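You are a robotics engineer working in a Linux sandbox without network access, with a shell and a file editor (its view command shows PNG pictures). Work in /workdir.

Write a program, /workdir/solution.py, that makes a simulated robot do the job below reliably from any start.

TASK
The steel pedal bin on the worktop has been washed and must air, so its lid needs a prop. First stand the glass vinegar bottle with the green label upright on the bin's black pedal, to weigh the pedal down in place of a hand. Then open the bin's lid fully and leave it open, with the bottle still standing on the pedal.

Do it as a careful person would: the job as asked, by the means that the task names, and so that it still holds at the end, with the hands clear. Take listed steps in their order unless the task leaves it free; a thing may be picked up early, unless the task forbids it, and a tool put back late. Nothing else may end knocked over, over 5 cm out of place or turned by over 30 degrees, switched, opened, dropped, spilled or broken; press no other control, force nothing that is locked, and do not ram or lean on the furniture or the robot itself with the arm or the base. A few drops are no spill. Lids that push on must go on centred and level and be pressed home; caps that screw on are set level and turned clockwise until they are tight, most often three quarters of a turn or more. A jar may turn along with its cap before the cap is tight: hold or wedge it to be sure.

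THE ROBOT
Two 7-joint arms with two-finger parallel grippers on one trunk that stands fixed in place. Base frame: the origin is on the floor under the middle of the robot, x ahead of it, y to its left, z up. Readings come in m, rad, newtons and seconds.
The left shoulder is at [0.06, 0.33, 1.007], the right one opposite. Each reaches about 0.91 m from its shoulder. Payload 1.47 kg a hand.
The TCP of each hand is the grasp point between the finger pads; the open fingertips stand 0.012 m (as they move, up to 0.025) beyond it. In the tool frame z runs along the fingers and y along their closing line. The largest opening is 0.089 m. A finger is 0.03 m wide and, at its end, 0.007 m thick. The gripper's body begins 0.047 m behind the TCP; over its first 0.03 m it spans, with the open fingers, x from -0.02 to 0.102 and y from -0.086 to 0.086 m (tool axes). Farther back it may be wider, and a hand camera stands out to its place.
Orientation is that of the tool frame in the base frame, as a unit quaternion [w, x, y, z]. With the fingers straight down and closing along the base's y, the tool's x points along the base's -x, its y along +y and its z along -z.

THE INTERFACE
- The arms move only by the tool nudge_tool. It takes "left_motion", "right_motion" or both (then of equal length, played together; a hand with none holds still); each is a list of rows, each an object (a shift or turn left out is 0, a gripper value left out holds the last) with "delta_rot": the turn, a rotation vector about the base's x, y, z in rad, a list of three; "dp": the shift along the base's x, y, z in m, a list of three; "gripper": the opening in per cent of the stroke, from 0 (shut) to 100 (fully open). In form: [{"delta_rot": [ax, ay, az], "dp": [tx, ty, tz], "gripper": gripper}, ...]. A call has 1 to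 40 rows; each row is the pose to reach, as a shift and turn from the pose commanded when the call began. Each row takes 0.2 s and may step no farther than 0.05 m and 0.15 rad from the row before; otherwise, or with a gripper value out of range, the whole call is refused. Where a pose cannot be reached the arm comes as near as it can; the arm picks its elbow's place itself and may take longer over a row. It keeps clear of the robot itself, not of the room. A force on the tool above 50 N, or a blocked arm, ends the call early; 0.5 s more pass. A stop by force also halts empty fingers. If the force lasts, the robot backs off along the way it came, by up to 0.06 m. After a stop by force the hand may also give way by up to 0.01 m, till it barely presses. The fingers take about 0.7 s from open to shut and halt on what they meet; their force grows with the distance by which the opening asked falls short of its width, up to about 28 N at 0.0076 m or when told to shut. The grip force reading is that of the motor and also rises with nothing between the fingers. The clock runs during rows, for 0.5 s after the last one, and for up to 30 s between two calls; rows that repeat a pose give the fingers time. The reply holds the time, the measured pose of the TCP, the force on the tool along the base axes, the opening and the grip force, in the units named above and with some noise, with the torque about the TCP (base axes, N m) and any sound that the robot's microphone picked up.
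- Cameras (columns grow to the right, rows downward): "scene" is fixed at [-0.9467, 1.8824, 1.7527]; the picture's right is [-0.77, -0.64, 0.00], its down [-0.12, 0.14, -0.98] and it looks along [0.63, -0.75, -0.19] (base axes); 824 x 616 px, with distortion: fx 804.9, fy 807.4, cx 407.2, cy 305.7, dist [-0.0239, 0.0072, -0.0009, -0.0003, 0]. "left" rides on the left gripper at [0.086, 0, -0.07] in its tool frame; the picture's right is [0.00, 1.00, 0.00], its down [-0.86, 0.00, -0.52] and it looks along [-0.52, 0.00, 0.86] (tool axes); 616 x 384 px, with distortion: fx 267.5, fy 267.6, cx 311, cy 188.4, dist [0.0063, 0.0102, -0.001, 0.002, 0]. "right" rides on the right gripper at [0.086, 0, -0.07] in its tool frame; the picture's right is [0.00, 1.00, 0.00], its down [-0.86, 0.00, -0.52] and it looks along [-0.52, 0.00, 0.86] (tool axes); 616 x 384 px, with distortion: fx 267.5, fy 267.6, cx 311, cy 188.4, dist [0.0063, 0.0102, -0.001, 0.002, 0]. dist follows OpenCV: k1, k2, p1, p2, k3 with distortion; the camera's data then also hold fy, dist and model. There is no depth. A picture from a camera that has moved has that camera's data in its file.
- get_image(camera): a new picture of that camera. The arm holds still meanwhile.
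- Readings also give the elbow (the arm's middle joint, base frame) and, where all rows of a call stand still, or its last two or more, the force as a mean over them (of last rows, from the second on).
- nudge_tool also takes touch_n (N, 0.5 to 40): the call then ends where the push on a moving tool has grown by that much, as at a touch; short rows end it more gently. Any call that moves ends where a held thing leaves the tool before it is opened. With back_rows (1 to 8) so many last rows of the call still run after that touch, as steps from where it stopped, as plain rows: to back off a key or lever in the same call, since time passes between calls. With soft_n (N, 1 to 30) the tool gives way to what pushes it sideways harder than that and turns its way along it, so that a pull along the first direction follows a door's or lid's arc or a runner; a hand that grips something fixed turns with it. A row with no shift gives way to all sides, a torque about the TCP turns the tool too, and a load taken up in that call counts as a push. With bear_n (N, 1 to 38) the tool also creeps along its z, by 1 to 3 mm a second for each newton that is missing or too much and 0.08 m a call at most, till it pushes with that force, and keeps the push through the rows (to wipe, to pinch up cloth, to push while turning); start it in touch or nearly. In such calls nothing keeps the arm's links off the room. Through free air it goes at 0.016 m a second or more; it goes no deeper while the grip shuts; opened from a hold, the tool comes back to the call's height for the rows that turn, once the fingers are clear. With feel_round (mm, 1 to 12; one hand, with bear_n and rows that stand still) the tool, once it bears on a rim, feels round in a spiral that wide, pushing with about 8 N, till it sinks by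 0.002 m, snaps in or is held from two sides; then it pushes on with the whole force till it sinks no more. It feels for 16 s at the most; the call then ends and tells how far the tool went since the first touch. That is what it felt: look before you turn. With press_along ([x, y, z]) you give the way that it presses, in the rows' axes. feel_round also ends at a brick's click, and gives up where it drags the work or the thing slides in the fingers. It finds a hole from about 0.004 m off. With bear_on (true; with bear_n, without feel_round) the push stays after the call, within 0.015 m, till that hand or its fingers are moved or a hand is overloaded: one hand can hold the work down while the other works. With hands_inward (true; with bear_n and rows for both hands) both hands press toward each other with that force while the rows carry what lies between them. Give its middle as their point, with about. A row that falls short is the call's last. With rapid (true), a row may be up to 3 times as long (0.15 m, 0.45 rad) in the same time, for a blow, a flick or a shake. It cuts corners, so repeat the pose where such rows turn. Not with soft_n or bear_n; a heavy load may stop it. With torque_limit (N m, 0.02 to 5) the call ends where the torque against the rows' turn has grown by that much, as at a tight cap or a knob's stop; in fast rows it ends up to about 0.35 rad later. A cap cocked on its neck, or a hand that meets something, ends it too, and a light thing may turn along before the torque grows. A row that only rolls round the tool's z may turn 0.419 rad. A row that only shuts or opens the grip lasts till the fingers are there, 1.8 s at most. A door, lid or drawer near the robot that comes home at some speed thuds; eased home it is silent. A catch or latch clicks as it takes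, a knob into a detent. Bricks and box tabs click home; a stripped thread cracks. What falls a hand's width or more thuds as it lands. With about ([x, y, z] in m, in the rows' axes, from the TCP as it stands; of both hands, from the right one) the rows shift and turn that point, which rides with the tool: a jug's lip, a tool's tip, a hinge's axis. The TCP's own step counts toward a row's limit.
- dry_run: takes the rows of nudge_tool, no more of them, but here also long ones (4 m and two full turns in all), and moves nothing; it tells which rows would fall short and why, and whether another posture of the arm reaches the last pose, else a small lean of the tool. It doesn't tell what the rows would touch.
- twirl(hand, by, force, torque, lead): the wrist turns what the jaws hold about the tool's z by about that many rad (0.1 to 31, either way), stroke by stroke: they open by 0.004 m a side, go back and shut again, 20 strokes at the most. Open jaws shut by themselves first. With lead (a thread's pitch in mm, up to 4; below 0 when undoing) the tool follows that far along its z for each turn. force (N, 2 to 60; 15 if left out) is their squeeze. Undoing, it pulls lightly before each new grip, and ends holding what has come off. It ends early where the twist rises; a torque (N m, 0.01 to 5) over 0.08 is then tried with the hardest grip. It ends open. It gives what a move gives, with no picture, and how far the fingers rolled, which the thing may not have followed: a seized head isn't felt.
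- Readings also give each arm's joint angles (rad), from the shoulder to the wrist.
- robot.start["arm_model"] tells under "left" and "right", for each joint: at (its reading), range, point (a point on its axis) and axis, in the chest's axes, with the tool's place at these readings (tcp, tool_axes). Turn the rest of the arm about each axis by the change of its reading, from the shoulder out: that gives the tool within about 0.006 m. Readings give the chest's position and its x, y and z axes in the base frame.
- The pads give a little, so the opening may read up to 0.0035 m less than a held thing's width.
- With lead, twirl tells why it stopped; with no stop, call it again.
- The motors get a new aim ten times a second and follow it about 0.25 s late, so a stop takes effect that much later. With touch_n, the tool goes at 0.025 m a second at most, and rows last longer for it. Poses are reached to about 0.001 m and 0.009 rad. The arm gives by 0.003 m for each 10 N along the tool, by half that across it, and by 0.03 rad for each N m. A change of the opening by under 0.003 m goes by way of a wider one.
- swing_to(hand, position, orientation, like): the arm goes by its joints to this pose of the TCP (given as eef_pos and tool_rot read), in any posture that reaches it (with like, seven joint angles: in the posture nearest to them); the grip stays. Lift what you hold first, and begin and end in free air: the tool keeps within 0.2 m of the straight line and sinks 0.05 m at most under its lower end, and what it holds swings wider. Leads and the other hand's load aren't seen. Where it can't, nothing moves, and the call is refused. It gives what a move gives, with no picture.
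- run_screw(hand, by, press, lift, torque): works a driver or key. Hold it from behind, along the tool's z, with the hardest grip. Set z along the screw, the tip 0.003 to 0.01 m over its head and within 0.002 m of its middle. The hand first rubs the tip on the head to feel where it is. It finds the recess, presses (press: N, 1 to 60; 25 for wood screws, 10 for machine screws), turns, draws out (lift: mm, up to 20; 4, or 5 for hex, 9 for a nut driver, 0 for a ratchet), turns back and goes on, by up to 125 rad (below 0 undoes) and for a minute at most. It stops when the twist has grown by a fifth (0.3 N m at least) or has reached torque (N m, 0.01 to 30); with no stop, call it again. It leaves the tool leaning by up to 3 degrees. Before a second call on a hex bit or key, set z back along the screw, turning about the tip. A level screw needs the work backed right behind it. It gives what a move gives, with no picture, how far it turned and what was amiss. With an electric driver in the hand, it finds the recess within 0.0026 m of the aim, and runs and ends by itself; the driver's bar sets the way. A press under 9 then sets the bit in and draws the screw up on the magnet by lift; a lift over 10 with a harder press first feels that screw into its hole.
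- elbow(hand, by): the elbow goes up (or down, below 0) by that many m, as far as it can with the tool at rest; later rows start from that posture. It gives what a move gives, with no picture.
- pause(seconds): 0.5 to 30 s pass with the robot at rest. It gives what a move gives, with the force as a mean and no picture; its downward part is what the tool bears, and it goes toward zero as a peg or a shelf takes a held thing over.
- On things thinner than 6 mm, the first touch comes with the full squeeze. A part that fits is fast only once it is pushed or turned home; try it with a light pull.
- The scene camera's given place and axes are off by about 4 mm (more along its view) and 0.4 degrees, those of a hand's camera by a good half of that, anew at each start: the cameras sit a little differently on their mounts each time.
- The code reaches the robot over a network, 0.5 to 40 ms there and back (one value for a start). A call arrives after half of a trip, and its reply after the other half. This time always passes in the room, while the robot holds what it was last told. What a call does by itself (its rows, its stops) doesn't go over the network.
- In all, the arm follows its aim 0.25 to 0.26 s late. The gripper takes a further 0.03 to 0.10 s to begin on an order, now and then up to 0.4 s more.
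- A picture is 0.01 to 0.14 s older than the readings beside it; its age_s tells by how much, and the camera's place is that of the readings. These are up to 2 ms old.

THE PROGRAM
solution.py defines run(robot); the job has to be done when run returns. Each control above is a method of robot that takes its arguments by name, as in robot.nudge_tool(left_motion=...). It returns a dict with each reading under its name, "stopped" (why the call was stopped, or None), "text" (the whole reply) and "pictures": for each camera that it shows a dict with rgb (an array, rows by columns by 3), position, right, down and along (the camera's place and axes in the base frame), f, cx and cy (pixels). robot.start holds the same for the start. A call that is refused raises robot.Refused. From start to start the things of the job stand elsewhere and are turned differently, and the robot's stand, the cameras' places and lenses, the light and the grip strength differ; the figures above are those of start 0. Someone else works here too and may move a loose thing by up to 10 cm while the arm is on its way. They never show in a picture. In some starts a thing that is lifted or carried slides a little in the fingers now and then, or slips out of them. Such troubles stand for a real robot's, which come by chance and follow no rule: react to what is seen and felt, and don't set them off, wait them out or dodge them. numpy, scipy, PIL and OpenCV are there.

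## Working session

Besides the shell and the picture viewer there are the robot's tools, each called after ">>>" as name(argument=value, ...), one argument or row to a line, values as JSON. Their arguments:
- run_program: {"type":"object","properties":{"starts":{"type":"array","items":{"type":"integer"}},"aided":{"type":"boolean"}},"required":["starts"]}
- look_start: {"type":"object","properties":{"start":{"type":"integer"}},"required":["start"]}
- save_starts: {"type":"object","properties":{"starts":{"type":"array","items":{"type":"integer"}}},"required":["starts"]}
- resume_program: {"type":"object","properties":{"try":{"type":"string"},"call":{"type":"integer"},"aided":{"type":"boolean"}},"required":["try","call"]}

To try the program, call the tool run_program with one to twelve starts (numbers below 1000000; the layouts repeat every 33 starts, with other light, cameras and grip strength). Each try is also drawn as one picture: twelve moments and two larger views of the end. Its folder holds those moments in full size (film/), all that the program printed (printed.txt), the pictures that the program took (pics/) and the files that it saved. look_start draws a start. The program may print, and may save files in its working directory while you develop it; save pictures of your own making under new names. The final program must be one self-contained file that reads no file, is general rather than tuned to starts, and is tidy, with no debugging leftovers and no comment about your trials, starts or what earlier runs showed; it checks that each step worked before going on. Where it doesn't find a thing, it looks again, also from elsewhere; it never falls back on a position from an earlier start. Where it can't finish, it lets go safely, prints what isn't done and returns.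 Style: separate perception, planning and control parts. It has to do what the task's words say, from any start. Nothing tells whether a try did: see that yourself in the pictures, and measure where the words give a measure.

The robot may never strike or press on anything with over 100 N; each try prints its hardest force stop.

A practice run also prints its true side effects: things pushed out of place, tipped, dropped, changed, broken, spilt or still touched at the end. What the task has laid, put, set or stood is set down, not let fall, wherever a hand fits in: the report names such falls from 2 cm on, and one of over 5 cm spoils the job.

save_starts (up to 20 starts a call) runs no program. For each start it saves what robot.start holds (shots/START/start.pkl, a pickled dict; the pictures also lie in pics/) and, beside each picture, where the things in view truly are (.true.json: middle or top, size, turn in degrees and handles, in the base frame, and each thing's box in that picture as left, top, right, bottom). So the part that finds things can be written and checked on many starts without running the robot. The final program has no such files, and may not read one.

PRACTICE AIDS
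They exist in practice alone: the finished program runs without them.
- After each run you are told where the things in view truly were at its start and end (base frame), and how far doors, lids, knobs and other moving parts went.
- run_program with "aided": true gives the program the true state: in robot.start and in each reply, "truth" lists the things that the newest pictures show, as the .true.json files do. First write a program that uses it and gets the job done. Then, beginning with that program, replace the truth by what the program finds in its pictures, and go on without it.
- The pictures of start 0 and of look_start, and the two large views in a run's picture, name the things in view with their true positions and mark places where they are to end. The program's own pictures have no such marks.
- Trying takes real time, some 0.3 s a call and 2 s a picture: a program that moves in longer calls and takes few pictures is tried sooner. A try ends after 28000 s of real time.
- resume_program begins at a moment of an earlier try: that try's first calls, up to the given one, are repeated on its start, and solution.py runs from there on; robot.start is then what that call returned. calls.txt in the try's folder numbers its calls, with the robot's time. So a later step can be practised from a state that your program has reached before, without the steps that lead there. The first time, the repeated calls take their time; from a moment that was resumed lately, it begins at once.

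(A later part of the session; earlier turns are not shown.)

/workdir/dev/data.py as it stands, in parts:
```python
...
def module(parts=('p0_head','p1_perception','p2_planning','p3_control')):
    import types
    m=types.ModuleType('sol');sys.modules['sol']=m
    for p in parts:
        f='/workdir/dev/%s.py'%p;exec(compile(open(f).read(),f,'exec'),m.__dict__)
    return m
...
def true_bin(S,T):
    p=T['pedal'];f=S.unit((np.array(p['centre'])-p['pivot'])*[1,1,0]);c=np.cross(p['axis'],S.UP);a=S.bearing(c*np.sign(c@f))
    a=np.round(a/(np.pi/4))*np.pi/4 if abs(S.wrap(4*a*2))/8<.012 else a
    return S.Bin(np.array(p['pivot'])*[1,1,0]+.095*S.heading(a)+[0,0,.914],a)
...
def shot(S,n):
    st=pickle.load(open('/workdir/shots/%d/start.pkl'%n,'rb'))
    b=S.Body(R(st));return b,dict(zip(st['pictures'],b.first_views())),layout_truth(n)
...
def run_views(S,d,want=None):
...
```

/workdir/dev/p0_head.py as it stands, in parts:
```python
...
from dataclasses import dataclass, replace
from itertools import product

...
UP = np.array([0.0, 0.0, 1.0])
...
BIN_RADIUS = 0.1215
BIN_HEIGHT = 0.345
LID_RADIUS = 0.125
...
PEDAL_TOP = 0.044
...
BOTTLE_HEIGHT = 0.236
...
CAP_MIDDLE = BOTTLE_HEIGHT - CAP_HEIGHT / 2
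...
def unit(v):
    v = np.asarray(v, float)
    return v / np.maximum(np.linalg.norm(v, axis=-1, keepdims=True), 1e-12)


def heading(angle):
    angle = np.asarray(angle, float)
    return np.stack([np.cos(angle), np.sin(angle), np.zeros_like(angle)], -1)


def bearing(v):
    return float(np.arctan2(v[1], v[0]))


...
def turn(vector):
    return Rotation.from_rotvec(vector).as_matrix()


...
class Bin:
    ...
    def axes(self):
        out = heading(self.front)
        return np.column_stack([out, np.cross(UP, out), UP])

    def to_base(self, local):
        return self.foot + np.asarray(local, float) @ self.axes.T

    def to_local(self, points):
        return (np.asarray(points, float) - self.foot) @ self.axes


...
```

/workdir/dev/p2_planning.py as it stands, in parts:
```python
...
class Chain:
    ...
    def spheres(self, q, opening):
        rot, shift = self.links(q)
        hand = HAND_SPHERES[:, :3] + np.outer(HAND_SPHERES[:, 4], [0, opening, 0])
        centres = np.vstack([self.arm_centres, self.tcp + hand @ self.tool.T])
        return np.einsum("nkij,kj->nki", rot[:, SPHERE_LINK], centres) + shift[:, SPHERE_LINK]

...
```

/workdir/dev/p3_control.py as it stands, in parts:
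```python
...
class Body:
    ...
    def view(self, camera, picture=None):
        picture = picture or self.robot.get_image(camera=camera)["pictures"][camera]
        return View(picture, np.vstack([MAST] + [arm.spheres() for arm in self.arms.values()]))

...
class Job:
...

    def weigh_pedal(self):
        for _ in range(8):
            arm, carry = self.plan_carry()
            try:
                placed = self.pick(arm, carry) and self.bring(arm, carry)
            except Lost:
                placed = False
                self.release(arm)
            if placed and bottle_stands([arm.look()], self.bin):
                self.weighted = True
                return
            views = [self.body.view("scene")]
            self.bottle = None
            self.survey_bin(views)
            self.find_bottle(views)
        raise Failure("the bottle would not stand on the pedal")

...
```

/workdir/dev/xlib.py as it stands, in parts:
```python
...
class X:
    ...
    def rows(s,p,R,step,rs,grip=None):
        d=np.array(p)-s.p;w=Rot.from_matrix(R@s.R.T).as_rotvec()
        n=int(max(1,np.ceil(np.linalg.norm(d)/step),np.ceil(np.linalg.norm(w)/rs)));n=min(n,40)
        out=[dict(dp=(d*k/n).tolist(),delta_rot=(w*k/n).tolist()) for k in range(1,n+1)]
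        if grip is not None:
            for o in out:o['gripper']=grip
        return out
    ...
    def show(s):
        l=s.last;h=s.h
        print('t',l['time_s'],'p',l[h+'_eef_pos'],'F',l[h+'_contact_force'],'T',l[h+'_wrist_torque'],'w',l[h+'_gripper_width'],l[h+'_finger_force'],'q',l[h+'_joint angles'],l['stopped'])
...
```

```bash
cd /workdir; cat > dev/p1_perception.py <<'E'


# ======================================================================================
# Perception
# ======================================================================================


class View:
    """A picture with its camera, and how far off the robot's own parts are in it."""

    def __init__(self, picture, spheres):
        self.eye = np.array(picture["position"], float)
        self.axes = np.array([picture[name] for name in ("right", "down", "along")], float)
        self.focal = np.array([picture["f"], picture.get("fy", picture["f"])])
        self.centre = np.array([picture["cx"], picture["cy"]])
        self.distortion = picture.get("dist", np.zeros(5))
        self.rgb = np.asarray(picture["rgb"], np.float32) / 255
        self.size = np.array(self.rgb.shape[1::-1])
        self.spheres = spheres

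    def project(self, points):
        local = (points - self.eye) @ self.axes.T
        depth = np.maximum(local[..., 2], 1e-3)
        x, y = np.clip(local[..., 0] / depth, -3, 3), np.clip(local[..., 1] / depth, -3, 3)
        k1, k2, p1, p2, k3 = self.distortion
        square = x * x + y * y
        gain = 1 + square * (k1 + square * (k2 + square * k3)) + 2 * (p1 * y + p2 * x)
        pixels = np.stack([x * gain + p2 * square, y * gain + p1 * square], -1) * self.focal + self.centre
        return np.where(local[..., 2:] > 1e-3, pixels, -100.0)
E
python3 - <<'E'
import sys;sys.path.insert(0,'dev')
from data import *
import cv2
S=module()
acc={}
for d in sorted(glob.glob('runs/01[23]*')):
    b,f,V=run_views(S,d,lambda s,k:k in(0,1) or s=='weigh_pedal')
    for v in V:
        B=true_bin(S,v['known']);w=v['view'];e=B.to_local(w.eye)
        if 'pick' in v['step']: continue
        ph=np.arctan2(e[1],e[0])+np.linspace(-1.2,1.2,241);h=np.arange(.39,.31,-.0002)
        P=np.stack([.1245*np.cos(ph)[None]+0*h[:,None],.1245*np.sin(ph)[None]+0*h[:,None],h[:,None]+0*ph],-1)
        u=w.project(B.to_base(P)).astype('f4');im=cv2.remap(w.rgb,u[...,0],u[...,1],cv2.INTER_CUBIC)
        acc.setdefault(v['k'] if v['k']<2 else 2,[]).append(im)
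        if d.endswith('13_start10'): print(e)
out=np.vstack([np.hstack([np.median(a,0)]+a[-6:]) for a in acc.values()])
out=(np.clip(out,0,1)**.6*255).astype('u1')
for k in range(3):
    for j in range(8): cv2.line(out,(0,k*400+j*50),(12,k*400+j*50),(255,0,0));cv2.putText(out,'%.2f'%(.39-.01*j),(14,k*400+j*50+5),0,.4,(255,0,0))
Image.fromarray(out).save('pics/z.png')
E
```

```text
[0.35521489 0.13272394 0.4512    ]
[0.38067073 0.14828029 0.4489    ]
[0.33039544 0.01555635 0.335     ]
```

View /workdir/pics/z.png

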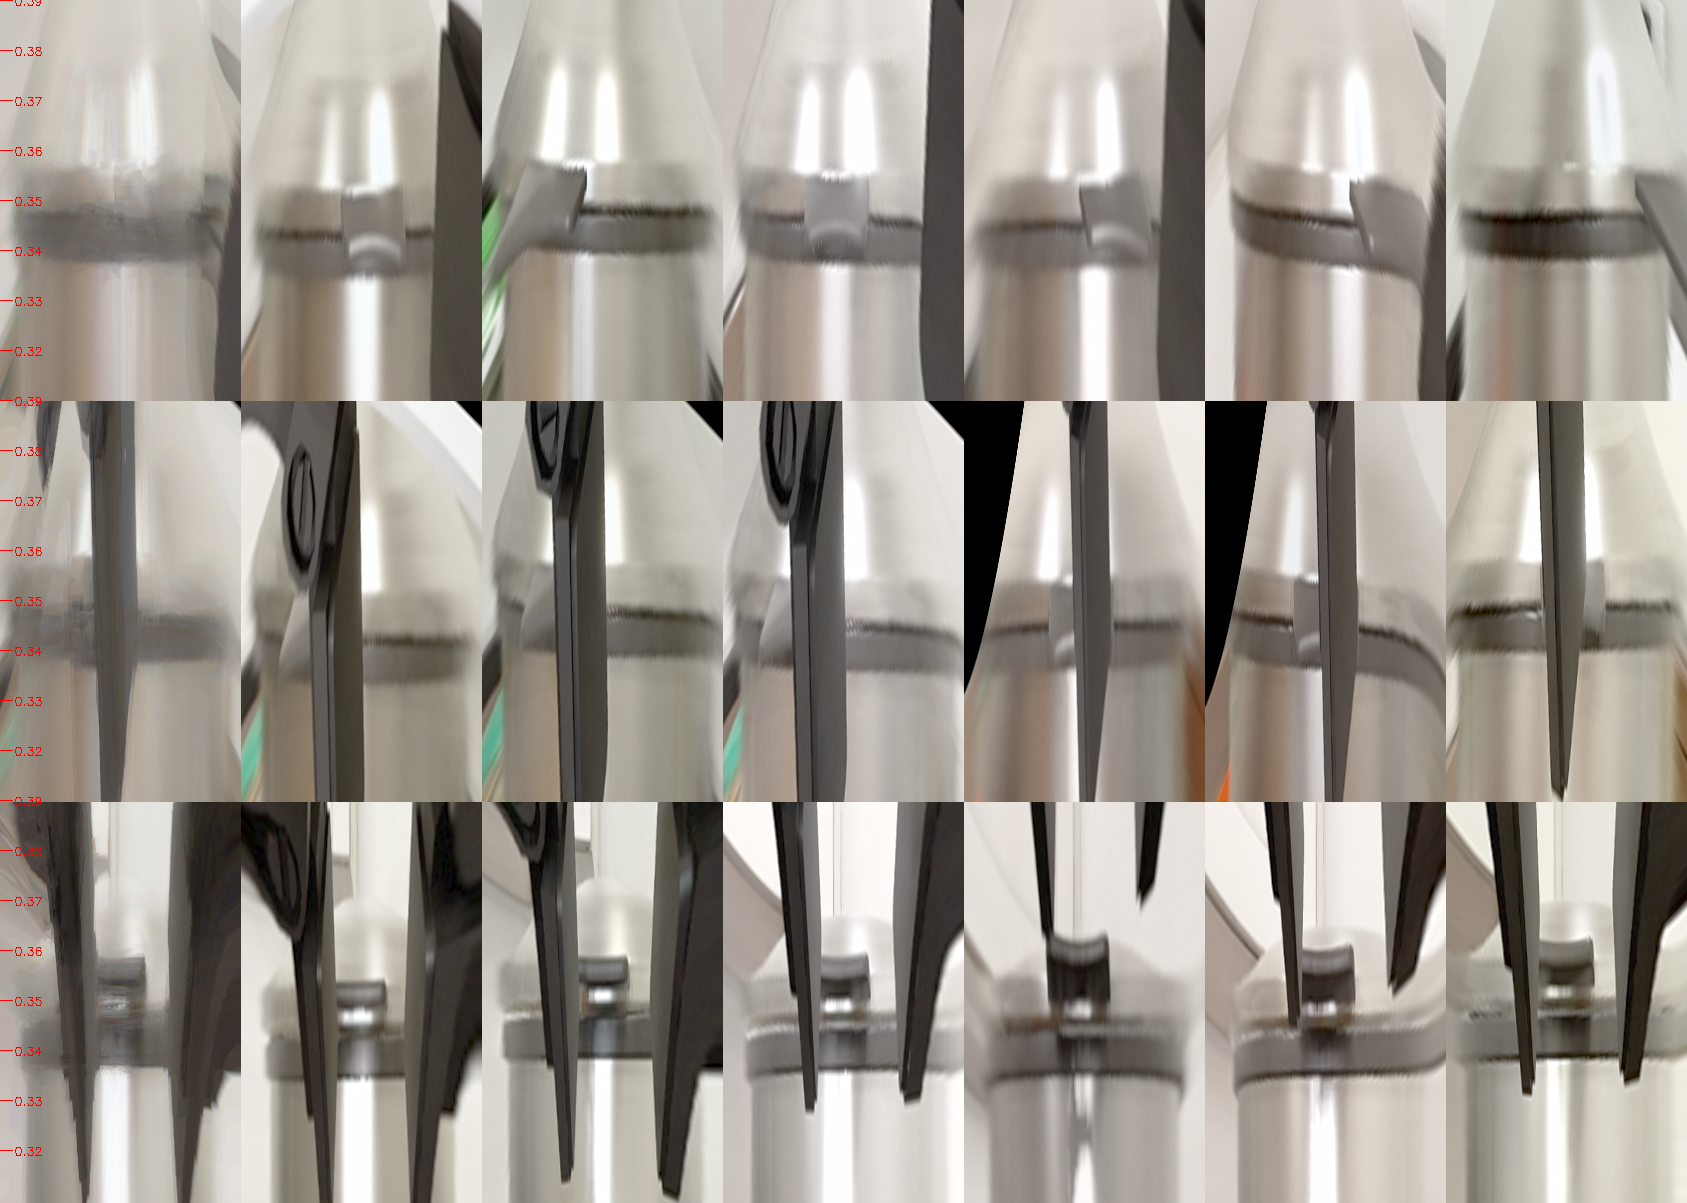

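```bash
cd /workdir; python3 - <<'E'
import sys;sys.path.insert(0,'dev')
from data import *
import cv2
S=module()
def plane(w,o,a,b,A,Bv):
    P=o+A[None,:,None]*a+Bv[:,None,None]*b
    u=w.project(P).astype('f4');return cv2.remap(w.rgb,u[...,0],u[...,1],cv2.INTER_CUBIC)
def grid(im,A,Bv,step=.01):
    im=(np.clip(im,0,1)**.6*255).astype('u1').copy()
    for x in np.arange(np.ceil(A.min()/step),A.max()/step)*step:
        for y in np.arange(np.ceil(Bv.min()/step),Bv.max()/step)*step:
            j=np.abs(A-x).argmin();i=np.abs(Bv-y).argmin();cv2.circle(im,(int(j),int(i)),1,(255,0,0) if abs(x)<1e-6 or abs(y/.05-round(y/.05))<1e-6 else (0,255,255),-1)
    return im
ims=[];A=np.arange(-.045,.045,.00025);H=np.arange(.25,-.01,-.00025)
for d in ['013_start13','013_start14','013_start17','013_start18','013_start6']:
    b,f,V=run_views(S,'runs/'+d,lambda s,k:k in(4,))
    for v in V:
        w=v['view'];c=np.array(v['known']['condiment bottle']['centre']);c[2]=.914
        print(w.eye-c)
        ims.append(grid(plane(w,c,S.unit(np.cross(S.UP,w.eye-c)),S.UP,A,H),A,H))
Image.fromarray(np.hstack(ims)).save('pics/z.png')
ims=[];A=np.arange(-.06,.06,.0003);O=np.arange(.10,.19,.0003);rows=[]
for h in (.044,.354):
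  ims=[]
  for d in ['013_start13','013_start14','013_start17','013_start18']:
    b,f,V=run_views(S,'runs/'+d,lambda s,k:k in(0,))
    v=V[0];B=true_bin(S,v['known']);ims.append(grid(plane(v['view'],B.foot+h*S.UP,B.axes[:,1],B.axes[:,0],A,O),A,O))
  rows.append(np.hstack(ims))
ims=[]
for n in (11,44,6,39):
    b,f,T=shot(S,n);B=true_bin(S,T);ims.append(grid(plane(f['left'],B.foot+(.354 if n%33==11 else .044)*S.UP,B.axes[:,1],B.axes[:,0],A,O),A,O))
rows.append(np.hstack(ims))
A=np.arange(-.16,.16,.0004);H=np.arange(.40,.32,-.0004);ims=[]
for n in (0,22,13,112):
    b,f,T=shot(S,n);B=true_bin(S,T);w=f['scene'];print(B.to_local(w.eye));ims.append(grid(plane(w,B.foot,S.unit(np.cross(S.UP,w.eye-B.foot)),S.UP,A,H),A,H))
for d in ['013_start14','013_start17']:
    b,f,V=run_views(S,'runs/'+d,lambda s,k:k in(0,))
    v=V[0];B=true_bin(S,v['known']);w=v['view'];ims.append(grid(plane(w,B.foot,S.unit(np.cross(S.UP,w.eye-B.foot)),S.UP,A,H),A,H))
rows+=[np.hstack(ims[k:k+2]) for k in(0,2,4)]
Image.fromarray(np.vstack(rows)).save('pics/z2.png')
E
```

```text
[-0.091   0.0946  0.245 ]
[-0.1263 -0.027   0.227 ]
[-0.0959 -0.085   0.2268]
[-0.1056 -0.0433  0.1903]
[-0.0642 -0.1043  0.2074]
[ 1.5367 -1.3824  0.8387]
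[1.00794516 0.88246926 0.8702    ]
[0.77120581 0.15047232 0.6294    ]
[ 1.06486725 -0.71552135  0.772     ]
```

View /workdir/pics/z.png

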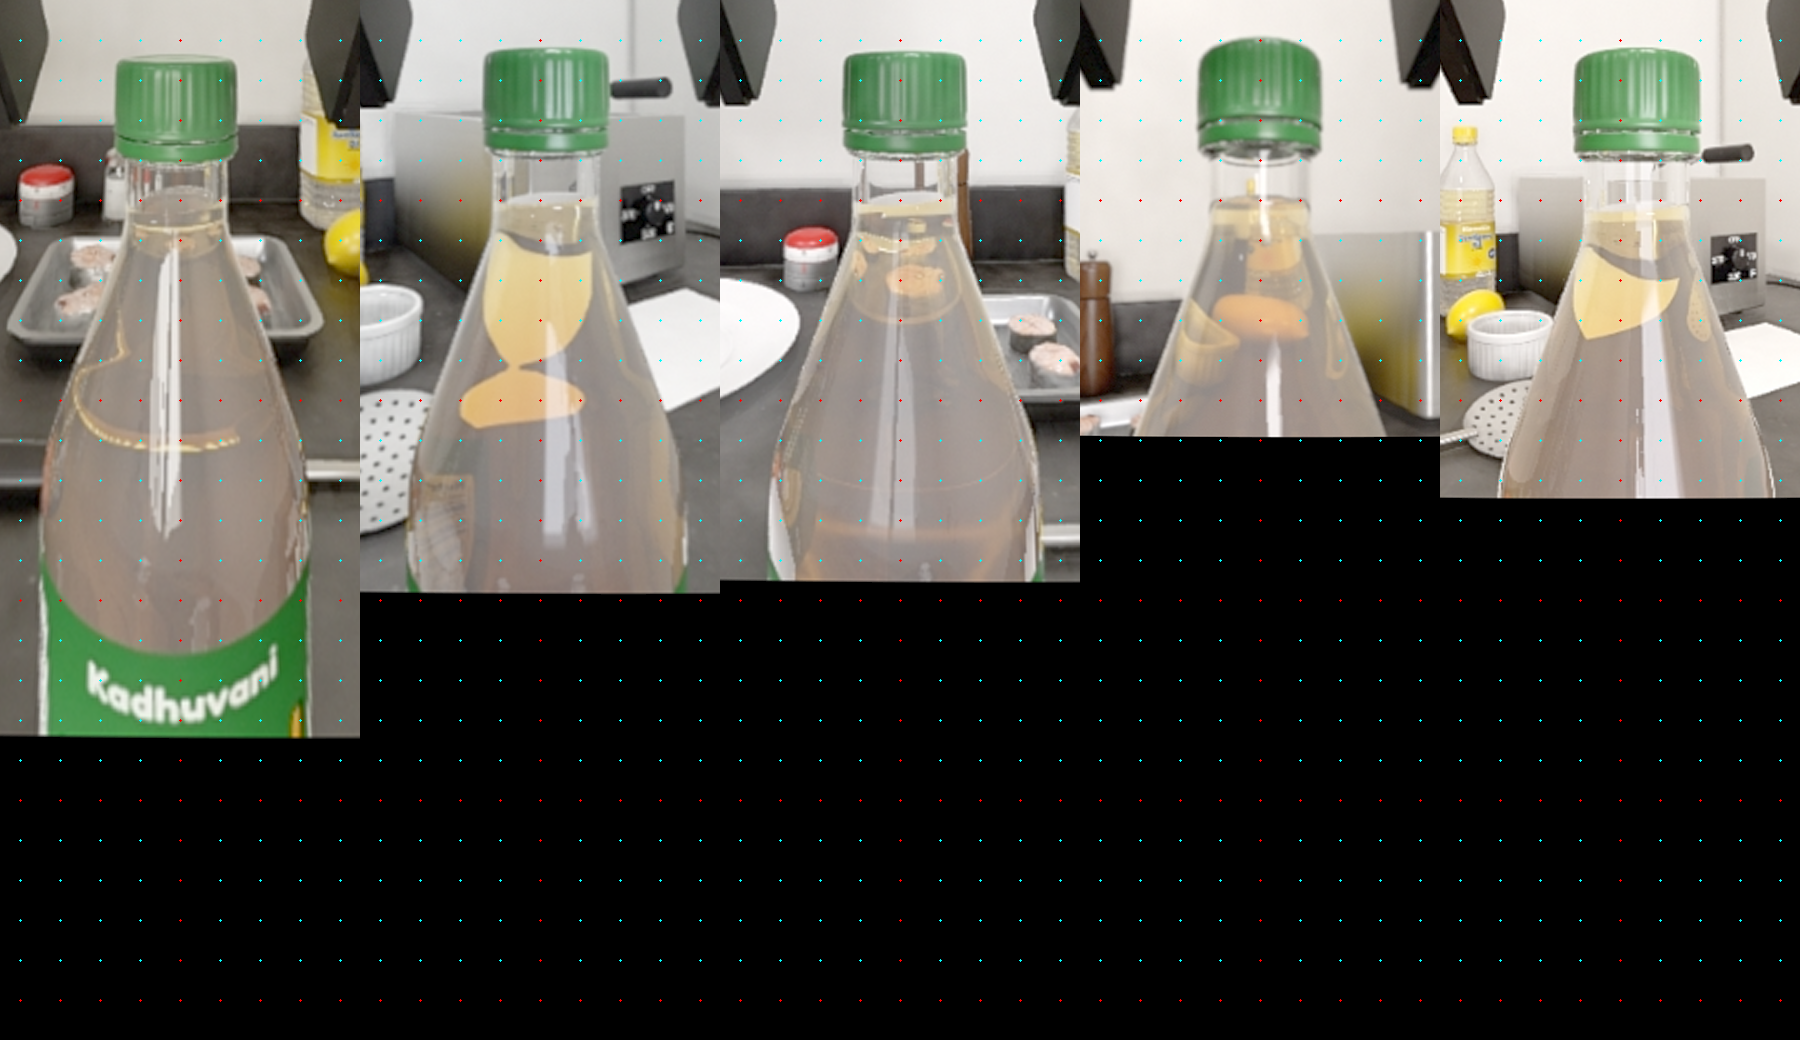

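View /workdir/pics/z2.png

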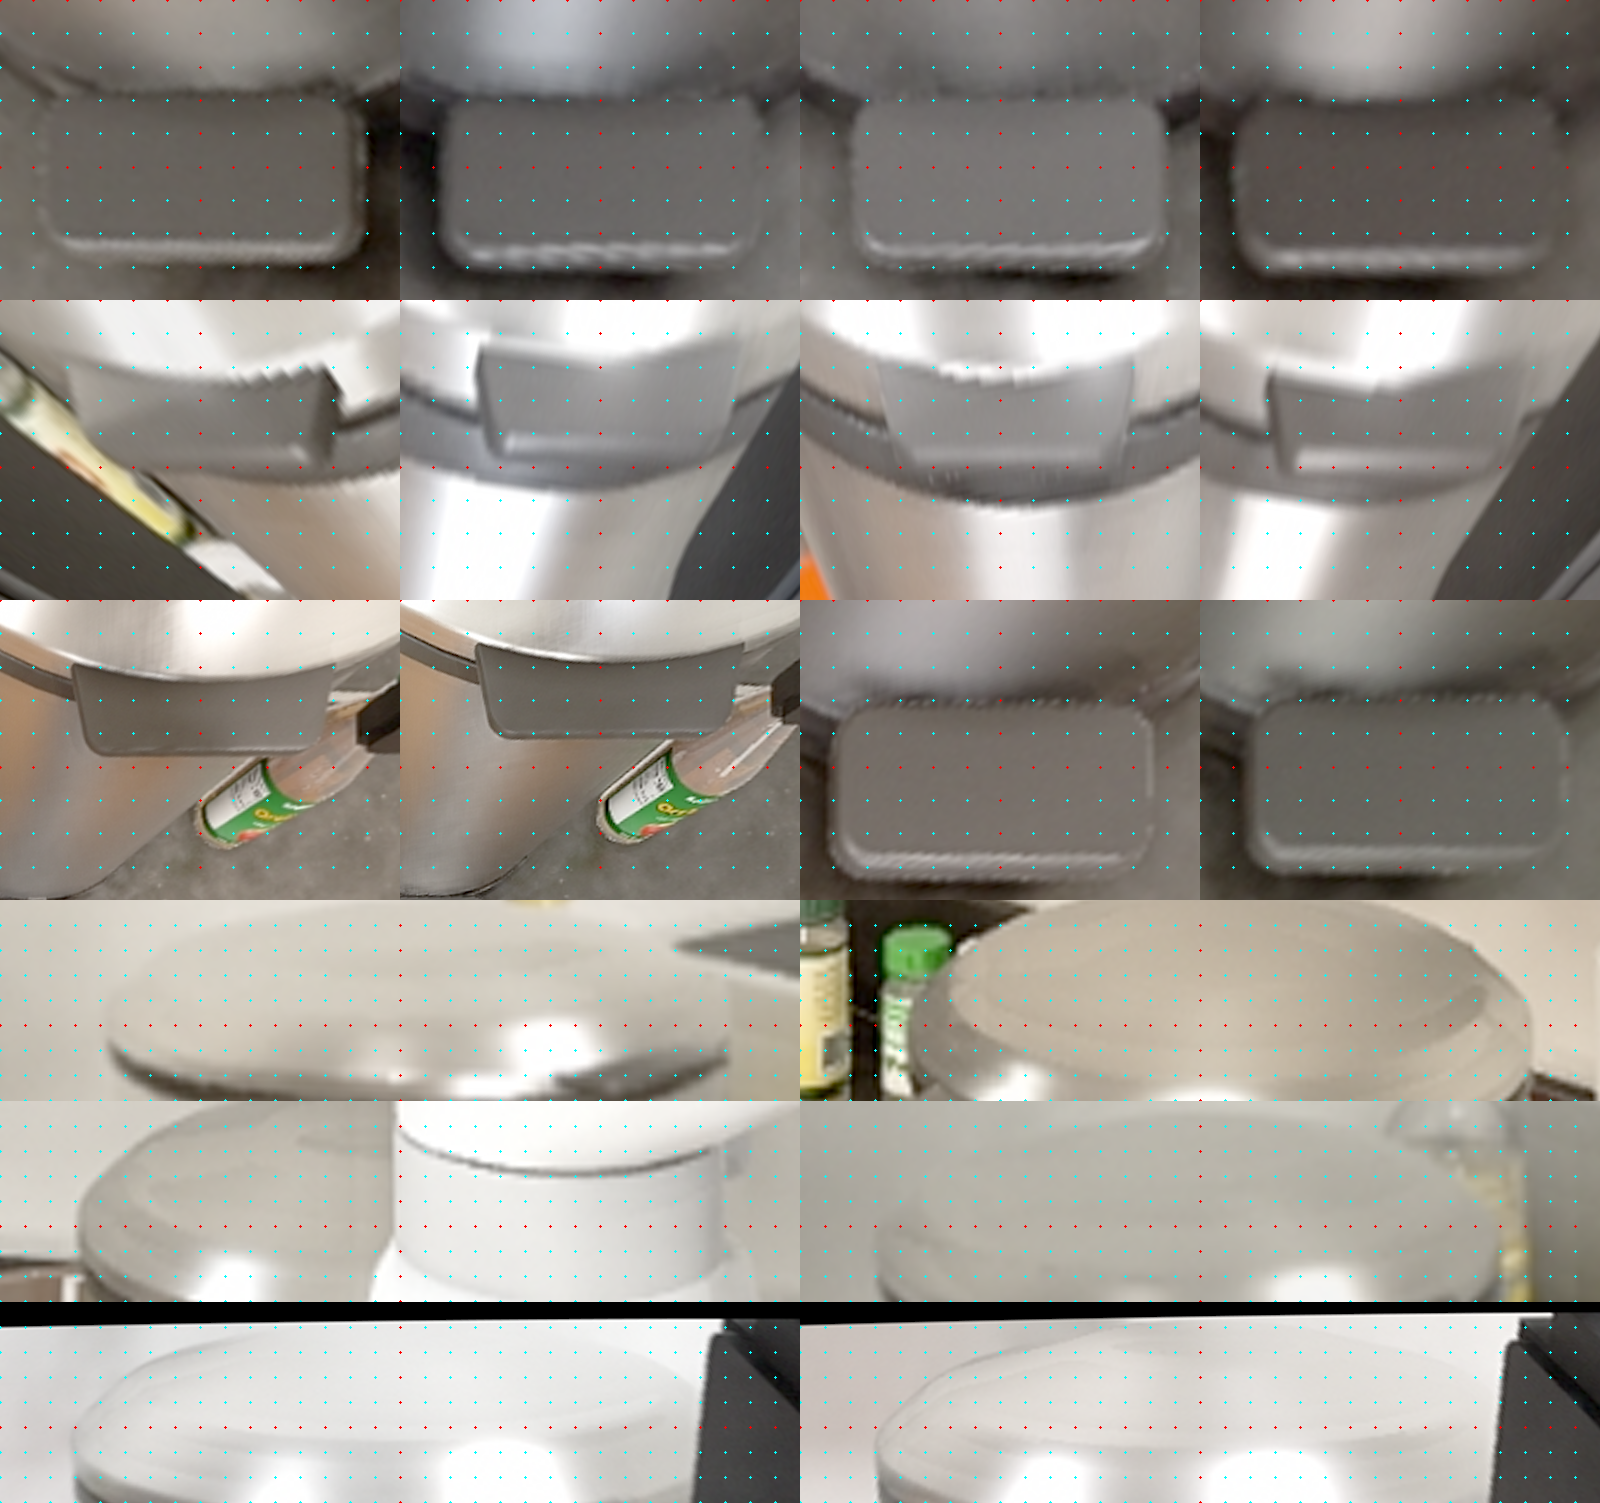

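```bash
cd /workdir; cat > dev/p1_perception.py <<'E'


# ======================================================================================
# Perception: things are found by laying the edges of their known shapes on the pictures
# ======================================================================================

# An edge is a row of point (3), tangent (3) and kind. The kinds: any contrast; darker on
# its right-hand side in the picture; greener on that side.
ANY, DARK, GREEN = range(3)
FAINT = np.array([0.012, 0.02, 0.015])  # for each kind, the slope per pixel that counts half
DIRECTIONS = 12


def sample(image, pixels):
    flat = pixels.reshape(len(pixels), -1, 2).astype(np.float32)
    return cv2.remap(image, flat, None, cv2.INTER_LINEAR).reshape(pixels.shape[:-1] + image.shape[2:])


class View:
    """A picture with its camera and the spheres round what the robot has in the way."""

    def __init__(self, picture, spheres):
        self.eye = np.array(picture["position"], float)
        self.axes = np.array([picture[name] for name in ("right", "down", "along")], float)
        self.focal = np.array([picture["f"], picture.get("fy", picture["f"])])
        self.centre = np.array([picture["cx"], picture["cy"]])
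        self.distortion = picture.get("dist", np.zeros(5))
        self.rgb = cv2.GaussianBlur(np.asarray(picture["rgb"], np.float32) / 255, (0, 0), 0.7)
        self.size = np.array(self.rgb.shape[1::-1])
        self.spheres = spheres

    @cached_property
    def greenness(self):
        red, green, blue = cv2.split(self.rgb)
        return np.clip((green - np.maximum(red, blue)) / (green + 0.1), 0, 0.3)

    @cached_property
    def slopes(self):
        """Slopes to the right and downward of three colours, brightness and greenness."""
        tone = np.log(self.rgb + 0.1)
        layers = cv2.split(tone) + (tone.mean(2), self.greenness)
        return [np.dstack([cv2.Sobel(layer, -1, 1, 0), cv2.Sobel(layer, -1, 0, 1)]) / 8 for layer in layers]

    @cached_property
    def free_range(self):
        """How far one sees before the robot is in the way, for each fourth row and column."""
        columns, rows = np.meshgrid(*(np.arange(0, size, 4) for size in self.size))
        flat = (np.dstack([columns, rows]) - self.centre) / self.focal
        rays = unit(np.dstack([flat, np.ones(rows.shape)]) @ self.axes)
        free = np.full(rows.shape, np.inf)
        for offset, radius in zip(self.spheres[:, :3] - self.eye, self.spheres[:, 3]):
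            distance = np.linalg.norm(offset)
            if distance > radius:
                free[(rays @ offset > np.sqrt(distance ** 2 - radius ** 2)) & (free > distance)] = distance
        return free

    @cached_property
    def edge_evidence(self):
        """For each direction and pixel: how much more of an edge is there than round about."""
        slopes = np.array(self.slopes[:3])
        slope = np.take_along_axis(slopes, (slopes ** 2).sum(3, keepdims=True).argmax(0)[None], 0)[0]
        ridge = cv2.Canny(*cv2.split((4000 * slope).astype(np.int16)), 20, 20, L2gradient=True) > 0
        square = (slope ** 2).sum(2)
        strength, angle = ridge * square / (square + FAINT[ANY] ** 2), np.arctan2(slope[..., 1], slope[..., 0])
        layers = []
        for direction in np.arange(DIRECTIONS) * np.pi / DIRECTIONS:
            aligned = (strength * np.maximum(0, np.cos(2 * (angle - direction))) ** 4).astype(np.float32)
            near = cv2.GaussianBlur(cv2.dilate(aligned, np.ones((5, 5))), (0, 0), 1.5)
            layers.append(near - cv2.blur(near, (41, 41)))
        return np.array(layers)

    def project(self, points):
        local = (points - self.eye) @ self.axes.T
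        depth = np.maximum(local[..., 2], 1e-3)
        x, y = np.clip(local[..., 0] / depth, -3, 3), np.clip(local[..., 1] / depth, -3, 3)
        k1, k2, p1, p2, k3 = self.distortion
        square = x * x + y * y
        gain = 1 + square * (k1 + square * (k2 + square * k3)) + 2 * (p1 * y + p2 * x)
        pixels = np.stack([x * gain + p2 * square, y * gain + p1 * square], -1) * self.focal + self.centre
        return np.where(local[..., 2:] > 1e-3, pixels, -100.0)

    def locate(self, points):
        """The points' pixels, the nearest whole columns and rows, and which points can be seen."""
        pixels = self.project(points)
        whole = np.clip(pixels, 0, self.size - 1).round().astype(int)
        column, row = whole[..., 0], whole[..., 1]
        inside = ((pixels > 3) & (pixels < self.size - 4)).all(-1)
        free = self.free_range[row // 4, column // 4] > np.linalg.norm(points - self.eye, axis=-1)
        return pixels, column, row, inside & free

    def normals(self, points, tangents, pixels):
        """The directions in the picture to the right-hand side of edges."""
        return unit(self.project(points + 0.001 * tangents) - pixels)[..., ::-1] * [-1, 1]

    def evidence(self, points, tangents):
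        """The edge evidence at edges that may lie a few pixels off; 0 where they cannot be seen."""
        pixels, column, row, seen = self.locate(points)
        normals = self.normals(points, tangents, pixels)
        direction = np.round(np.arctan2(normals[..., 1], normals[..., 0]) * DIRECTIONS / np.pi).astype(int)
        return self.edge_evidence[direction % DIRECTIONS, row, column] * seen

    def crossings(self, pixels, normals, kinds, reach):
        """Where picture edges of the right kind cross these normals, in pixels along them, and how clearly."""
        steps = np.arange(-reach - 1, reach + 2.0)
        along = normals[:, ::-1] * [1, -1]
        line = pixels[:, None] + steps[:, None] * normals[:, None]
        strip = line[:, :, None] + np.array([-2, 0, 2])[:, None] * along[:, None, None]
        slopes = np.array([sample(slope, strip).mean(2) for slope in self.slopes])
        across, aside = (np.einsum("cnsk,nk->cns", slopes, axis) for axis in (normals, along))
        rows = np.arange(len(kinds))
        across = np.array([np.sqrt((across[:3] ** 2).mean(0)), -across[3], across[4]]).clip(0)[kinds, rows]
        aside = np.array([np.sqrt((aside[:3] ** 2).mean(0)), aside[3], aside[4]])[kinds, rows]
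        before, at, after = across[:, :-2], across[:, 1:-1], across[:, 2:]
        peak = (at > before) & (at >= after)
        offsets = steps[1:-1] + peak * (after - before) / np.maximum(4 * at - 2 * before - 2 * after, 1e-9)
        return offsets, peak * at ** 2 / (at ** 2 + 8 * aside[:, 1:-1] ** 2 + FAINT[kinds, None] ** 2)


# -------------------------------------------------------------------------- shapes


def curve(points, kind=ANY):
    """Edges along a line of points."""
    return np.column_stack([(points[1:] + points[:-1]) / 2, unit(np.diff(points, axis=0)),
                            np.full(len(points) - 1, kind)])


def resampled(points, count, measured=None):
    length = np.r_[0, np.cumsum(np.linalg.norm(np.diff(points if measured is None else measured, axis=0), axis=1))]
    return np.column_stack([np.interp(np.linspace(0, length[-1], count + 1), length, axis) for axis in points.T])


def ring(radius, height, angles):
    return np.asarray(radius)[..., None] * heading(angles) + np.asarray(height)[..., None] * UP


def lathed(profile):
    return np.vstack([ring(radius, height, np.radians(np.arange(0, 360, 5))) for radius, height in profile])


def plate(corners, rounding, heights):
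    """A flat part from the (out, side) middles of its rounded corners on one side."""
    return np.vstack([ring(rounding, height, np.radians(np.arange(0, 360, 20))) + [out, sense * side, 0]
                      for out, side in corners for sense in (1, -1) for height in heights])


def outline(solid, eye, count, kind=ANY):
    """The outline of a convex solid, with the solid on its right-hand side."""
    rays = solid - eye
    ahead = unit(rays.mean(0))
    right = unit(np.cross(ahead, np.eye(3)[np.abs(ahead).argmin()]))
    flat = rays @ np.column_stack([right, np.cross(ahead, right)]) / np.maximum(rays @ ahead, 0.01)[:, None]
    hull = cv2.convexHull((1000 * flat).astype(np.float32), clockwise=False, returnPoints=False).ravel()
    hull = np.r_[hull, hull[0]]
    return curve(resampled(solid[hull], count, flat[hull]), kind)


def flanks(profile, eye, count):
    """The two contours of an upright turned shape with this (radius, height) profile."""
    radius, height = resampled(np.array(profile), count).T
    cosine = (radius + np.gradient(radius, height) * (eye[2] - height)) / np.hypot(*eye[:2])
    seen = np.abs(cosine[1:] + cosine[:-1]) < 1.8
    half = np.arccos(np.clip(cosine, -1, 1))
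    return np.vstack([curve(ring(radius, height, bearing(eye) + sense * half))[seen] for sense in (1, -1)])


def band_edge(radius, height, eye, count, dark_side):
    """The near part of a level circle on the bin; the black band lies above it (1) or below (-1)."""
    half = np.arccos(min(radius / np.hypot(*eye[:2]), 0.9)) - 0.1
    return curve(ring(radius, height, bearing(eye) - dark_side * np.linspace(-half, half, count + 1)), DARK)


FOOT_RING = (0.1235, 0.026)
RING_BOTTOM = (0.1235, 0.3372)
RING_TOP = (0.125, 0.3465)
LID_SOLID = lathed([(LID_RADIUS, 0.347), (LID_RADIUS, 0.355), (0.106, 0.368), (0.06, 0.377), (0.01, 0.38)])
TAB_SOLID = plate([(0.112, 0.033), (0.138, 0.028)], 0.006, (0.350, 0.354))
PEDAL_SOLID = plate([(0.137, 0.0355), (0.163, 0.0355)], 0.012, (0.036, PEDAL_TOP))
CAP_SOLID = lathed([(0.0153, 0.2125), (0.0153, 0.2335), (0.0138, BOTTLE_HEIGHT)]) - CAP_MIDDLE * UP
GLASS = np.array([(0.033, 0.006), (0.033, 0.118), (0.0315, 0.135), (0.0275, 0.15), (0.0195, 0.175), (0.0145, 0.19),
                  (0.0128, 0.198), (0.0128, 0.209)]) - [0, CAP_MIDDLE]


def clear_of_bin(points, eye):
    """Which points the bin does not hide from the eye, all in the bin's axes."""
    ray = eye - points
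    rise = np.clip((BIN_HEIGHT + 0.01 - points[..., 2]) / np.maximum(ray[..., 2], 1e-6), 0, 1)
    share = np.clip(-(points * ray)[..., :2].sum(-1) / (ray[..., :2] ** 2).sum(-1), 0, rise)
    return np.linalg.norm((points + share[..., None] * ray)[..., :2], axis=-1) > BIN_RADIUS


def body_edges(eye):
    """The edges of the bin's round body; like all shapes, in its own axes and as seen from the eye."""
    return np.vstack([flanks([(BIN_RADIUS, 0.035), (BIN_RADIUS, 0.33)], eye, 36),
                      band_edge(*FOOT_RING, eye, 16, -1), band_edge(*RING_BOTTOM, eye, 32, 1)])


def shut_bin_edges(eye):
    lid = outline(LID_SOLID, eye, 64)
    return np.vstack([body_edges(eye), band_edge(*RING_TOP, eye, 24, -1), lid[lid[:, 2] > 0.349]])


def pedal_edges(eye):
    edges = outline(PEDAL_SOLID, eye, 32)
    return edges[clear_of_bin(edges[:, :3], eye)]


def tab_edges(eye):
    edges = outline(TAB_SOLID, eye, 24)
    root = curve(ring(LID_RADIUS, 0.354, np.linspace(0.3, -0.3, 11)), DARK)
    edges = np.vstack([edges[np.hypot(edges[:, 0], edges[:, 1]) > LID_RADIUS], root[root[:, 2] < eye[2]]])
    return edges[clear_of_bin(edges[:, :3], eye)]


def whole_bin_edges(eye):
    return np.vstack([shut_bin_edges(eye), pedal_edges(eye), tab_edges(eye)])


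def cap_edges(eye):
    """The bottle's own axes have their origin in the middle of its cap."""
    return outline(CAP_SOLID, eye, 40, GREEN)


def bottle_edges(eye):
    return np.vstack([cap_edges(eye), flanks(GLASS, eye, 40)])


# -------------------------------------------------------------------------- matching


def laid_on(view, shape, origin, axes):
    """The edges of a shape in this pose that the view can see: points, pixels, normals and kinds."""
    edges = shape((view.eye - origin) @ axes)
    points = origin + edges[:, :3] @ axes.T
    pixels, _, _, seen = view.locate(points)
    normals = view.normals(points, edges[:, 3:6] @ axes.T, pixels)
    return points[seen], pixels[seen], normals[seen], edges[seen, 6].astype(int)


def support(view, shape, origin, axes, slack=1.0):
    """How many of a shape's edges the picture bears out, and how many it could show."""
    _, pixels, normals, kinds = laid_on(view, shape, origin, axes)
    if not len(pixels):
        return 0.0, 0
    offsets, clarity = view.crossings(pixels, normals, kinds, int(2 * slack) + 1)
    return (clarity * np.exp(-0.5 * (offsets / slack) ** 2)).max(1).sum(), len(pixels)


def fit(view, shape, origin, axes, spread, reach):
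    """Move a shape until its edges lie on the picture's, looking for them this many pixels to each side.

    spread tells how far it may have shifted along, and turned about, the base's axes.
    """
    moved = np.zeros(6)
    for span in (reach, max(reach // 3, 3), 3):
        points, pixels, normals, kinds = laid_on(view, shape, origin, axes)
        if len(points) < 12:
            break
        offsets, clarity = view.crossings(pixels, normals, kinds, span)
        motions = [*np.eye(3), *(np.cross(axis, points - origin) for axis in np.eye(3))]
        jacobian = spread * np.column_stack([((view.project(points + 1e-4 * motion) - pixels) * normals).sum(1) / 1e-4
                                             for motion in motions])
        step = np.zeros(6)
        for slack in np.geomspace(span / 2, max(span / 8, 0.7), 8):
            match = clarity ** 2 * np.exp(-0.5 * ((offsets - (jacobian @ step)[:, None]) / slack) ** 2)
            match /= (match.sum(1, keepdims=True) + 0.15) * 3 * slack ** 2
            step = np.linalg.solve((jacobian.T * match.sum(1)) @ jacobian + np.eye(6),
                                   jacobian.T @ (match * offsets).sum(1) - moved)
        moved += step
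        origin, axes = origin + (spread * step)[:3], turn((spread * step)[3:]) @ axes
    return origin, axes


def evidence_map(view, shape, places):
    """The edge evidence for an upright round shape at each of these places, all at one height."""
    toward = view.eye - places
    distance = np.maximum(np.hypot(toward[:, 0], toward[:, 1]), 0.02)
    band = np.round(8 * np.log(distance))
    total = np.zeros(len(places))
    for chosen in (band == value for value in np.unique(band)):
        edges = shape(np.array([distance[chosen].mean(), 0, toward[0, 2]]))
        out = unit(toward[chosen] * [1, 1, 0])
        axes = np.stack([out, np.cross(UP, out), np.broadcast_to(UP, out.shape)], 1)
        total[chosen] = view.evidence(places[chosen, None] + edges[:, :3] @ axes, edges[:, 3:6] @ axes).sum(1)
    return total


def grid(centre, half, step):
    offsets = np.arange(-half, half + step / 2, step)
    return centre + np.array([(x, y, 0) for x in offsets for y in offsets])


def peaks(places, scores, apart, count):
    """The indices of the best places that lie this far apart."""
    scores, found = scores.copy(), []
    for _ in range(count):
        found.append(scores.argmax())
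        scores[np.linalg.norm(places - places[found[-1]], axis=1) < apart] = -np.inf
    return found
E
sed -i 's/^from itertools import product/from functools import cached_property\nfrom itertools import product/' dev/p0_head.py
cat > dev/t_glob.py <<'E'
import sys,time;sys.path.insert(0,'/workdir/dev')
from data import *
S=module()
for n in map(int,sys.argv[1:]):
    t=time.process_time()
    b,f,T=shot(S,n);B=true_bin(S,T)
    P=S.grid(np.array([0,0,.914]),1.2,.01);d=np.min([np.linalg.norm((P-a.chain.shoulder)[:,:2],axis=1) for a in b.arms.values()],0)
    P=P[(d>.28)&(d<.85)&(P[:,0]>-.25)]
    M={k:S.evidence_map(v,S.shut_bin_edges,P) for k,v in f.items()};tot=sum(M.values())
    pk=S.peaks(P,tot,.08,2);near=np.linalg.norm(P-B.foot,axis=1)<.02
    print(n,'err %.3f'%np.linalg.norm(P[pk[0]]-B.foot),'best %.0f second %.0f'%tuple(tot[pk]),{k:(round(m[near].max()),round(m[np.linalg.norm(P-B.foot,axis=1)>.08].max())) for k,m in M.items()},'t%.1f'%(time.process_time()-t))
E
cat > dev/two.sh <<'E'
#!/bin/bash
# two.sh script args... : splits args over two processes
s=$1;shift;a=();b=();i=0
for x in "$@"; do if ((i%2)); then b+=($x); else a+=($x); fi; ((i++)); done
export OMP_NUM_THREADS=1 OPENBLAS_NUM_THREADS=1
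python3 $s "${a[@]}" > /tmp/two_a.txt 2>&1 &
python3 $s "${b[@]}" > /tmp/two_b.txt 2>&1
wait; cat /tmp/two_a.txt /tmp/two_b.txt
E
chmod +x dev/two.sh; dev/two.sh dev/t_glob.py $(ls shots) | sort -n
```

```text
0 err 0.010 best 74 second 37 {'scene': (66, 36), 'right': (0, 20), 'left': (17, 22)} t11.3
1 err 0.000 best 90 second 34 {'scene': (83, 32), 'right': (18, 19), 'left': (0, 19)} t9.6
2 err 0.000 best 98 second 34 {'scene': (73, 29), 'right': (28, 17), 'left': (0, 13)} t9.7
3 err 0.008 best 65 second 33 {'scene': (69, 28), 'right': (0, 19), 'left': (16, 16)} t8.3
4 err 0.008 best 85 second 32 {'scene': (83, 27), 'right': (0, 19), 'left': (13, 15)} t7.6
5 err 0.002 best 68 second 33 {'scene': (65, 32), 'right': (0, 22), 'left': (13, 19)} t7.8
6 err 0.014 best 74 second 42 {'scene': (68, 38), 'right': (0, 16), 'left': (12, 21)} t7.6
7 err 0.011 best 71 second 27 {'scene': (66, 24), 'right': (8, 21), 'left': (15, 11)} t6.4
8 err 0.002 best 71 second 29 {'scene': (52, 28), 'right': (0, 19), 'left': (19, 16)} t5.9
9 err 0.001 best 76 second 45 {'scene': (70, 32), 'right': (0, 22), 'left': (6, 17)} t5.6
10 err 0.002 best 95 second 30 {'scene': (83, 30), 'right': (17, 15), 'left': (0, 16)} t8.5
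11 err 0.000 best 72 second 30 {'scene': (70, 28), 'right': (0, 19), 'left': (21, 28)} t9.3
12 err 0.022 best 68 second 40 {'scene': (59, 35), 'right': (16, 21), 'left': (4, 21)} t9.3
13 err 0.010 best 60 second 29 {'scene': (45, 28), 'right': (18, 23), 'left': (0, 17)} t9.3
14 err 0.002 best 80 second 30 {'scene': (71, 25), 'right': (0, 19), 'left': (24, 18)} t8.8
15 err 0.002 best 89 second 37 {'scene': (66, 37), 'right': (0, 19), 'left': (23, 18)} t8.9
16 err 0.002 best 95 second 30 {'scene': (71, 30), 'right': (25, 19), 'left': (0, 17)} t8.5
17 err 0.012 best 75 second 34 {'scene': (71, 30), 'right': (0, 19), 'left': (6, 20)} t9.4
18 err 0.010 best 82 second 35 {'scene': (73, 30), 'right': (0, 20), 'left': (15, 17)} t9.4
19 err 0.009 best 81 second 30 {'scene': (74, 28), 'right': (0, 18), 'left': (24, 16)} t8.7
20 err 0.010 best 73 second 27 {'scene': (73, 24), 'right': (0, 21), 'left': (4, 21)} t8.9
21 err 0.010 best 80 second 49 {'scene': (70, 42), 'right': (0, 19), 'left': (16, 18)} t8.9
22 err 0.012 best 74 second 34 {'scene': (65, 25), 'right': (0, 19), 'left': (16, 22)} t9.0
23 err 0.010 best 47 second 35 {'scene': (46, 30), 'right': (0, 15), 'left': (14, 12)} t9.6
24 err 0.014 best 79 second 34 {'scene': (79, 34), 'right': (0, 18), 'left': (0, 19)} t9.8
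25 err 0.004 best 96 second 31 {'scene': (76, 30), 'right': (11, 23), 'left': (21, 15)} t9.1
26 err 0.002 best 85 second 34 {'scene': (85, 35), 'right': (16, 24), 'left': (0, 17)} t10.0
27 err 0.013 best 72 second 30 {'scene': (68, 31), 'right': (6, 20), 'left': (0, 16)} t9.1
28 err 0.014 best 77 second 34 {'scene': (77, 34), 'right': (0, 17), 'left': (0, 17)} t10.2
29 err 0.002 best 105 second 33 {'scene': (87, 31), 'right': (0, 19), 'left': (18, 17)} t9.7
30 err 0.011 best 73 second 35 {'scene': (64, 38), 'right': (10, 18), 'left': (18, 13)} t8.7
31 err 0.000 best 63 second 36 {'scene': (51, 26), 'right': (0, 18), 'left': (13, 31)} t6.5
32 err 0.011 best 48 second 28 {'scene': (40, 25), 'right': (17, 15), 'left': (0, 15)} t7.0
33 err 0.000 best 62 second 30 {'scene': (43, 30), 'right': (0, 18), 'left': (24, 15)} t8.7
34 err 0.010 best 87 second 32 {'scene': (80, 32), 'right': (11, 24), 'left': (0, 12)} t9.3
35 err 0.000 best 107 second 30 {'scene': (80, 30), 'right': (27, 16), 'left': (0, 13)} t9.3
36 err 0.002 best 86 second 44 {'scene': (74, 41), 'right': (0, 22), 'left': (15, 15)} t9.4
37 err 0.015 best 77 second 26 {'scene': (77, 26), 'right': (0, 20), 'left': (14, 14)} t10.3
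38 err 0.013 best 62 second 38 {'scene': (64, 35), 'right': (0, 19), 'left': (14, 16)} t9.4
39 err 0.010 best 91 second 31 {'scene': (84, 30), 'right': (0, 14), 'left': (12, 20)} t7.6
40 err 0.011 best 93 second 52 {'scene': (84, 50), 'right': (9, 20), 'left': (17, 15)} t9.1
41 err 0.002 best 98 second 32 {'scene': (76, 28), 'right': (0, 20), 'left': (22, 16)} t8.2
42 err 0.001 best 59 second 27 {'scene': (55, 27), 'right': (0, 21), 'left': (8, 17)} t8.7
43 err 0.002 best 83 second 33 {'scene': (76, 33), 'right': (21, 15), 'left': (0, 14)} t8.9
44 err 0.010 best 82 second 33 {'scene': (81, 33), 'right': (0, 19), 'left': (22, 21)} t9.7
45 err 0.010 best 87 second 44 {'scene': (82, 32), 'right': (15, 24), 'left': (4, 20)} t10.0
46 err 0.010 best 82 second 36 {'scene': (77, 30), 'right': (19, 25), 'left': (0, 17)} t8.6
47 err 0.002 best 99 second 32 {'scene': (79, 32), 'right': (0, 18), 'left': (21, 17)} t8.3
48 err 0.009 best 90 second 36 {'scene': (82, 33), 'right': (0, 18), 'left': (21, 18)} t7.3
49 err 0.002 best 81 second 33 {'scene': (55, 32), 'right': (27, 15), 'left': (0, 18)} t6.1
50 err 0.002 best 85 second 32 {'scene': (78, 29), 'right': (0, 20), 'left': (7, 18)} t6.9
51 err 0.012 best 74 second 40 {'scene': (70, 29), 'right': (0, 20), 'left': (16, 17)} t8.7
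52 err 0.002 best 89 second 38 {'scene': (73, 33), 'right': (0, 19), 'left': (24, 17)} t7.8
53 err 0.010 best 72 second 32 {'scene': (68, 25), 'right': (0, 21), 'left': (5, 16)} t8.5
54 err 0.013 best 67 second 29 {'scene': (68, 30), 'right': (0, 20), 'left': (16, 14)} t8.3
55 err 0.542 best 34 second 32 {'scene': (15, 31), 'right': (0, 21), 'left': (11, 23)} t8.1
56 err 0.010 best 58 second 29 {'scene': (55, 27), 'right': (0, 14), 'left': (11, 12)} t8.3
57 err 0.020 best 57 second 29 {'scene': (53, 25), 'right': (0, 19), 'left': (0, 18)} t8.2
58 err 0.006 best 97 second 40 {'scene': (79, 40), 'right': (10, 23), 'left': (23, 17)} t8.6
59 err 0.002 best 89 second 35 {'scene': (73, 34), 'right': (19, 22), 'left': (0, 15)} t6.8
60 err 0.008 best 75 second 34 {'scene': (75, 32), 'right': (8, 21), 'left': (0, 16)} t7.4
61 err 0.010 best 66 second 37 {'scene': (66, 37), 'right': (0, 17), 'left': (0, 17)} t9.0
62 err 0.002 best 71 second 36 {'scene': (58, 31), 'right': (0, 16), 'left': (14, 19)} t8.0
63 err 0.005 best 84 second 31 {'scene': (67, 29), 'right': (9, 20), 'left': (18, 12)} t7.6
64 err 0.010 best 67 second 39 {'scene': (64, 28), 'right': (0, 17), 'left': (14, 31)} t8.1
65 err 0.002 best 72 second 29 {'scene': (56, 24), 'right': (18, 14), 'left': (0, 14)} t8.8
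68 err 0.000 best 100 second 34 {'scene': (74, 28), 'right': (27, 17), 'left': (0, 13)} t6.6
79 err 0.016 best 73 second 30 {'scene': (73, 25), 'right': (17, 23), 'left': (0, 15)} t5.4
89 err 0.010 best 49 second 31 {'scene': (43, 30), 'right': (0, 12), 'left': (13, 12)} t5.6
98 err 0.014 best 72 second 28 {'scene': (76, 28), 'right': (13, 20), 'left': (0, 17)} t6.8
101 err 0.010 best 94 second 28 {'scene': (71, 27), 'right': (23, 16), 'left': (0, 13)} t9.9
112 err 0.002 best 90 second 34 {'scene': (83, 28), 'right': (18, 24), 'left': (0, 16)} t9.1
131 err 0.016 best 61 second 28 {'scene': (58, 25), 'right': (17, 14), 'left': (0, 16)} t8.6
```

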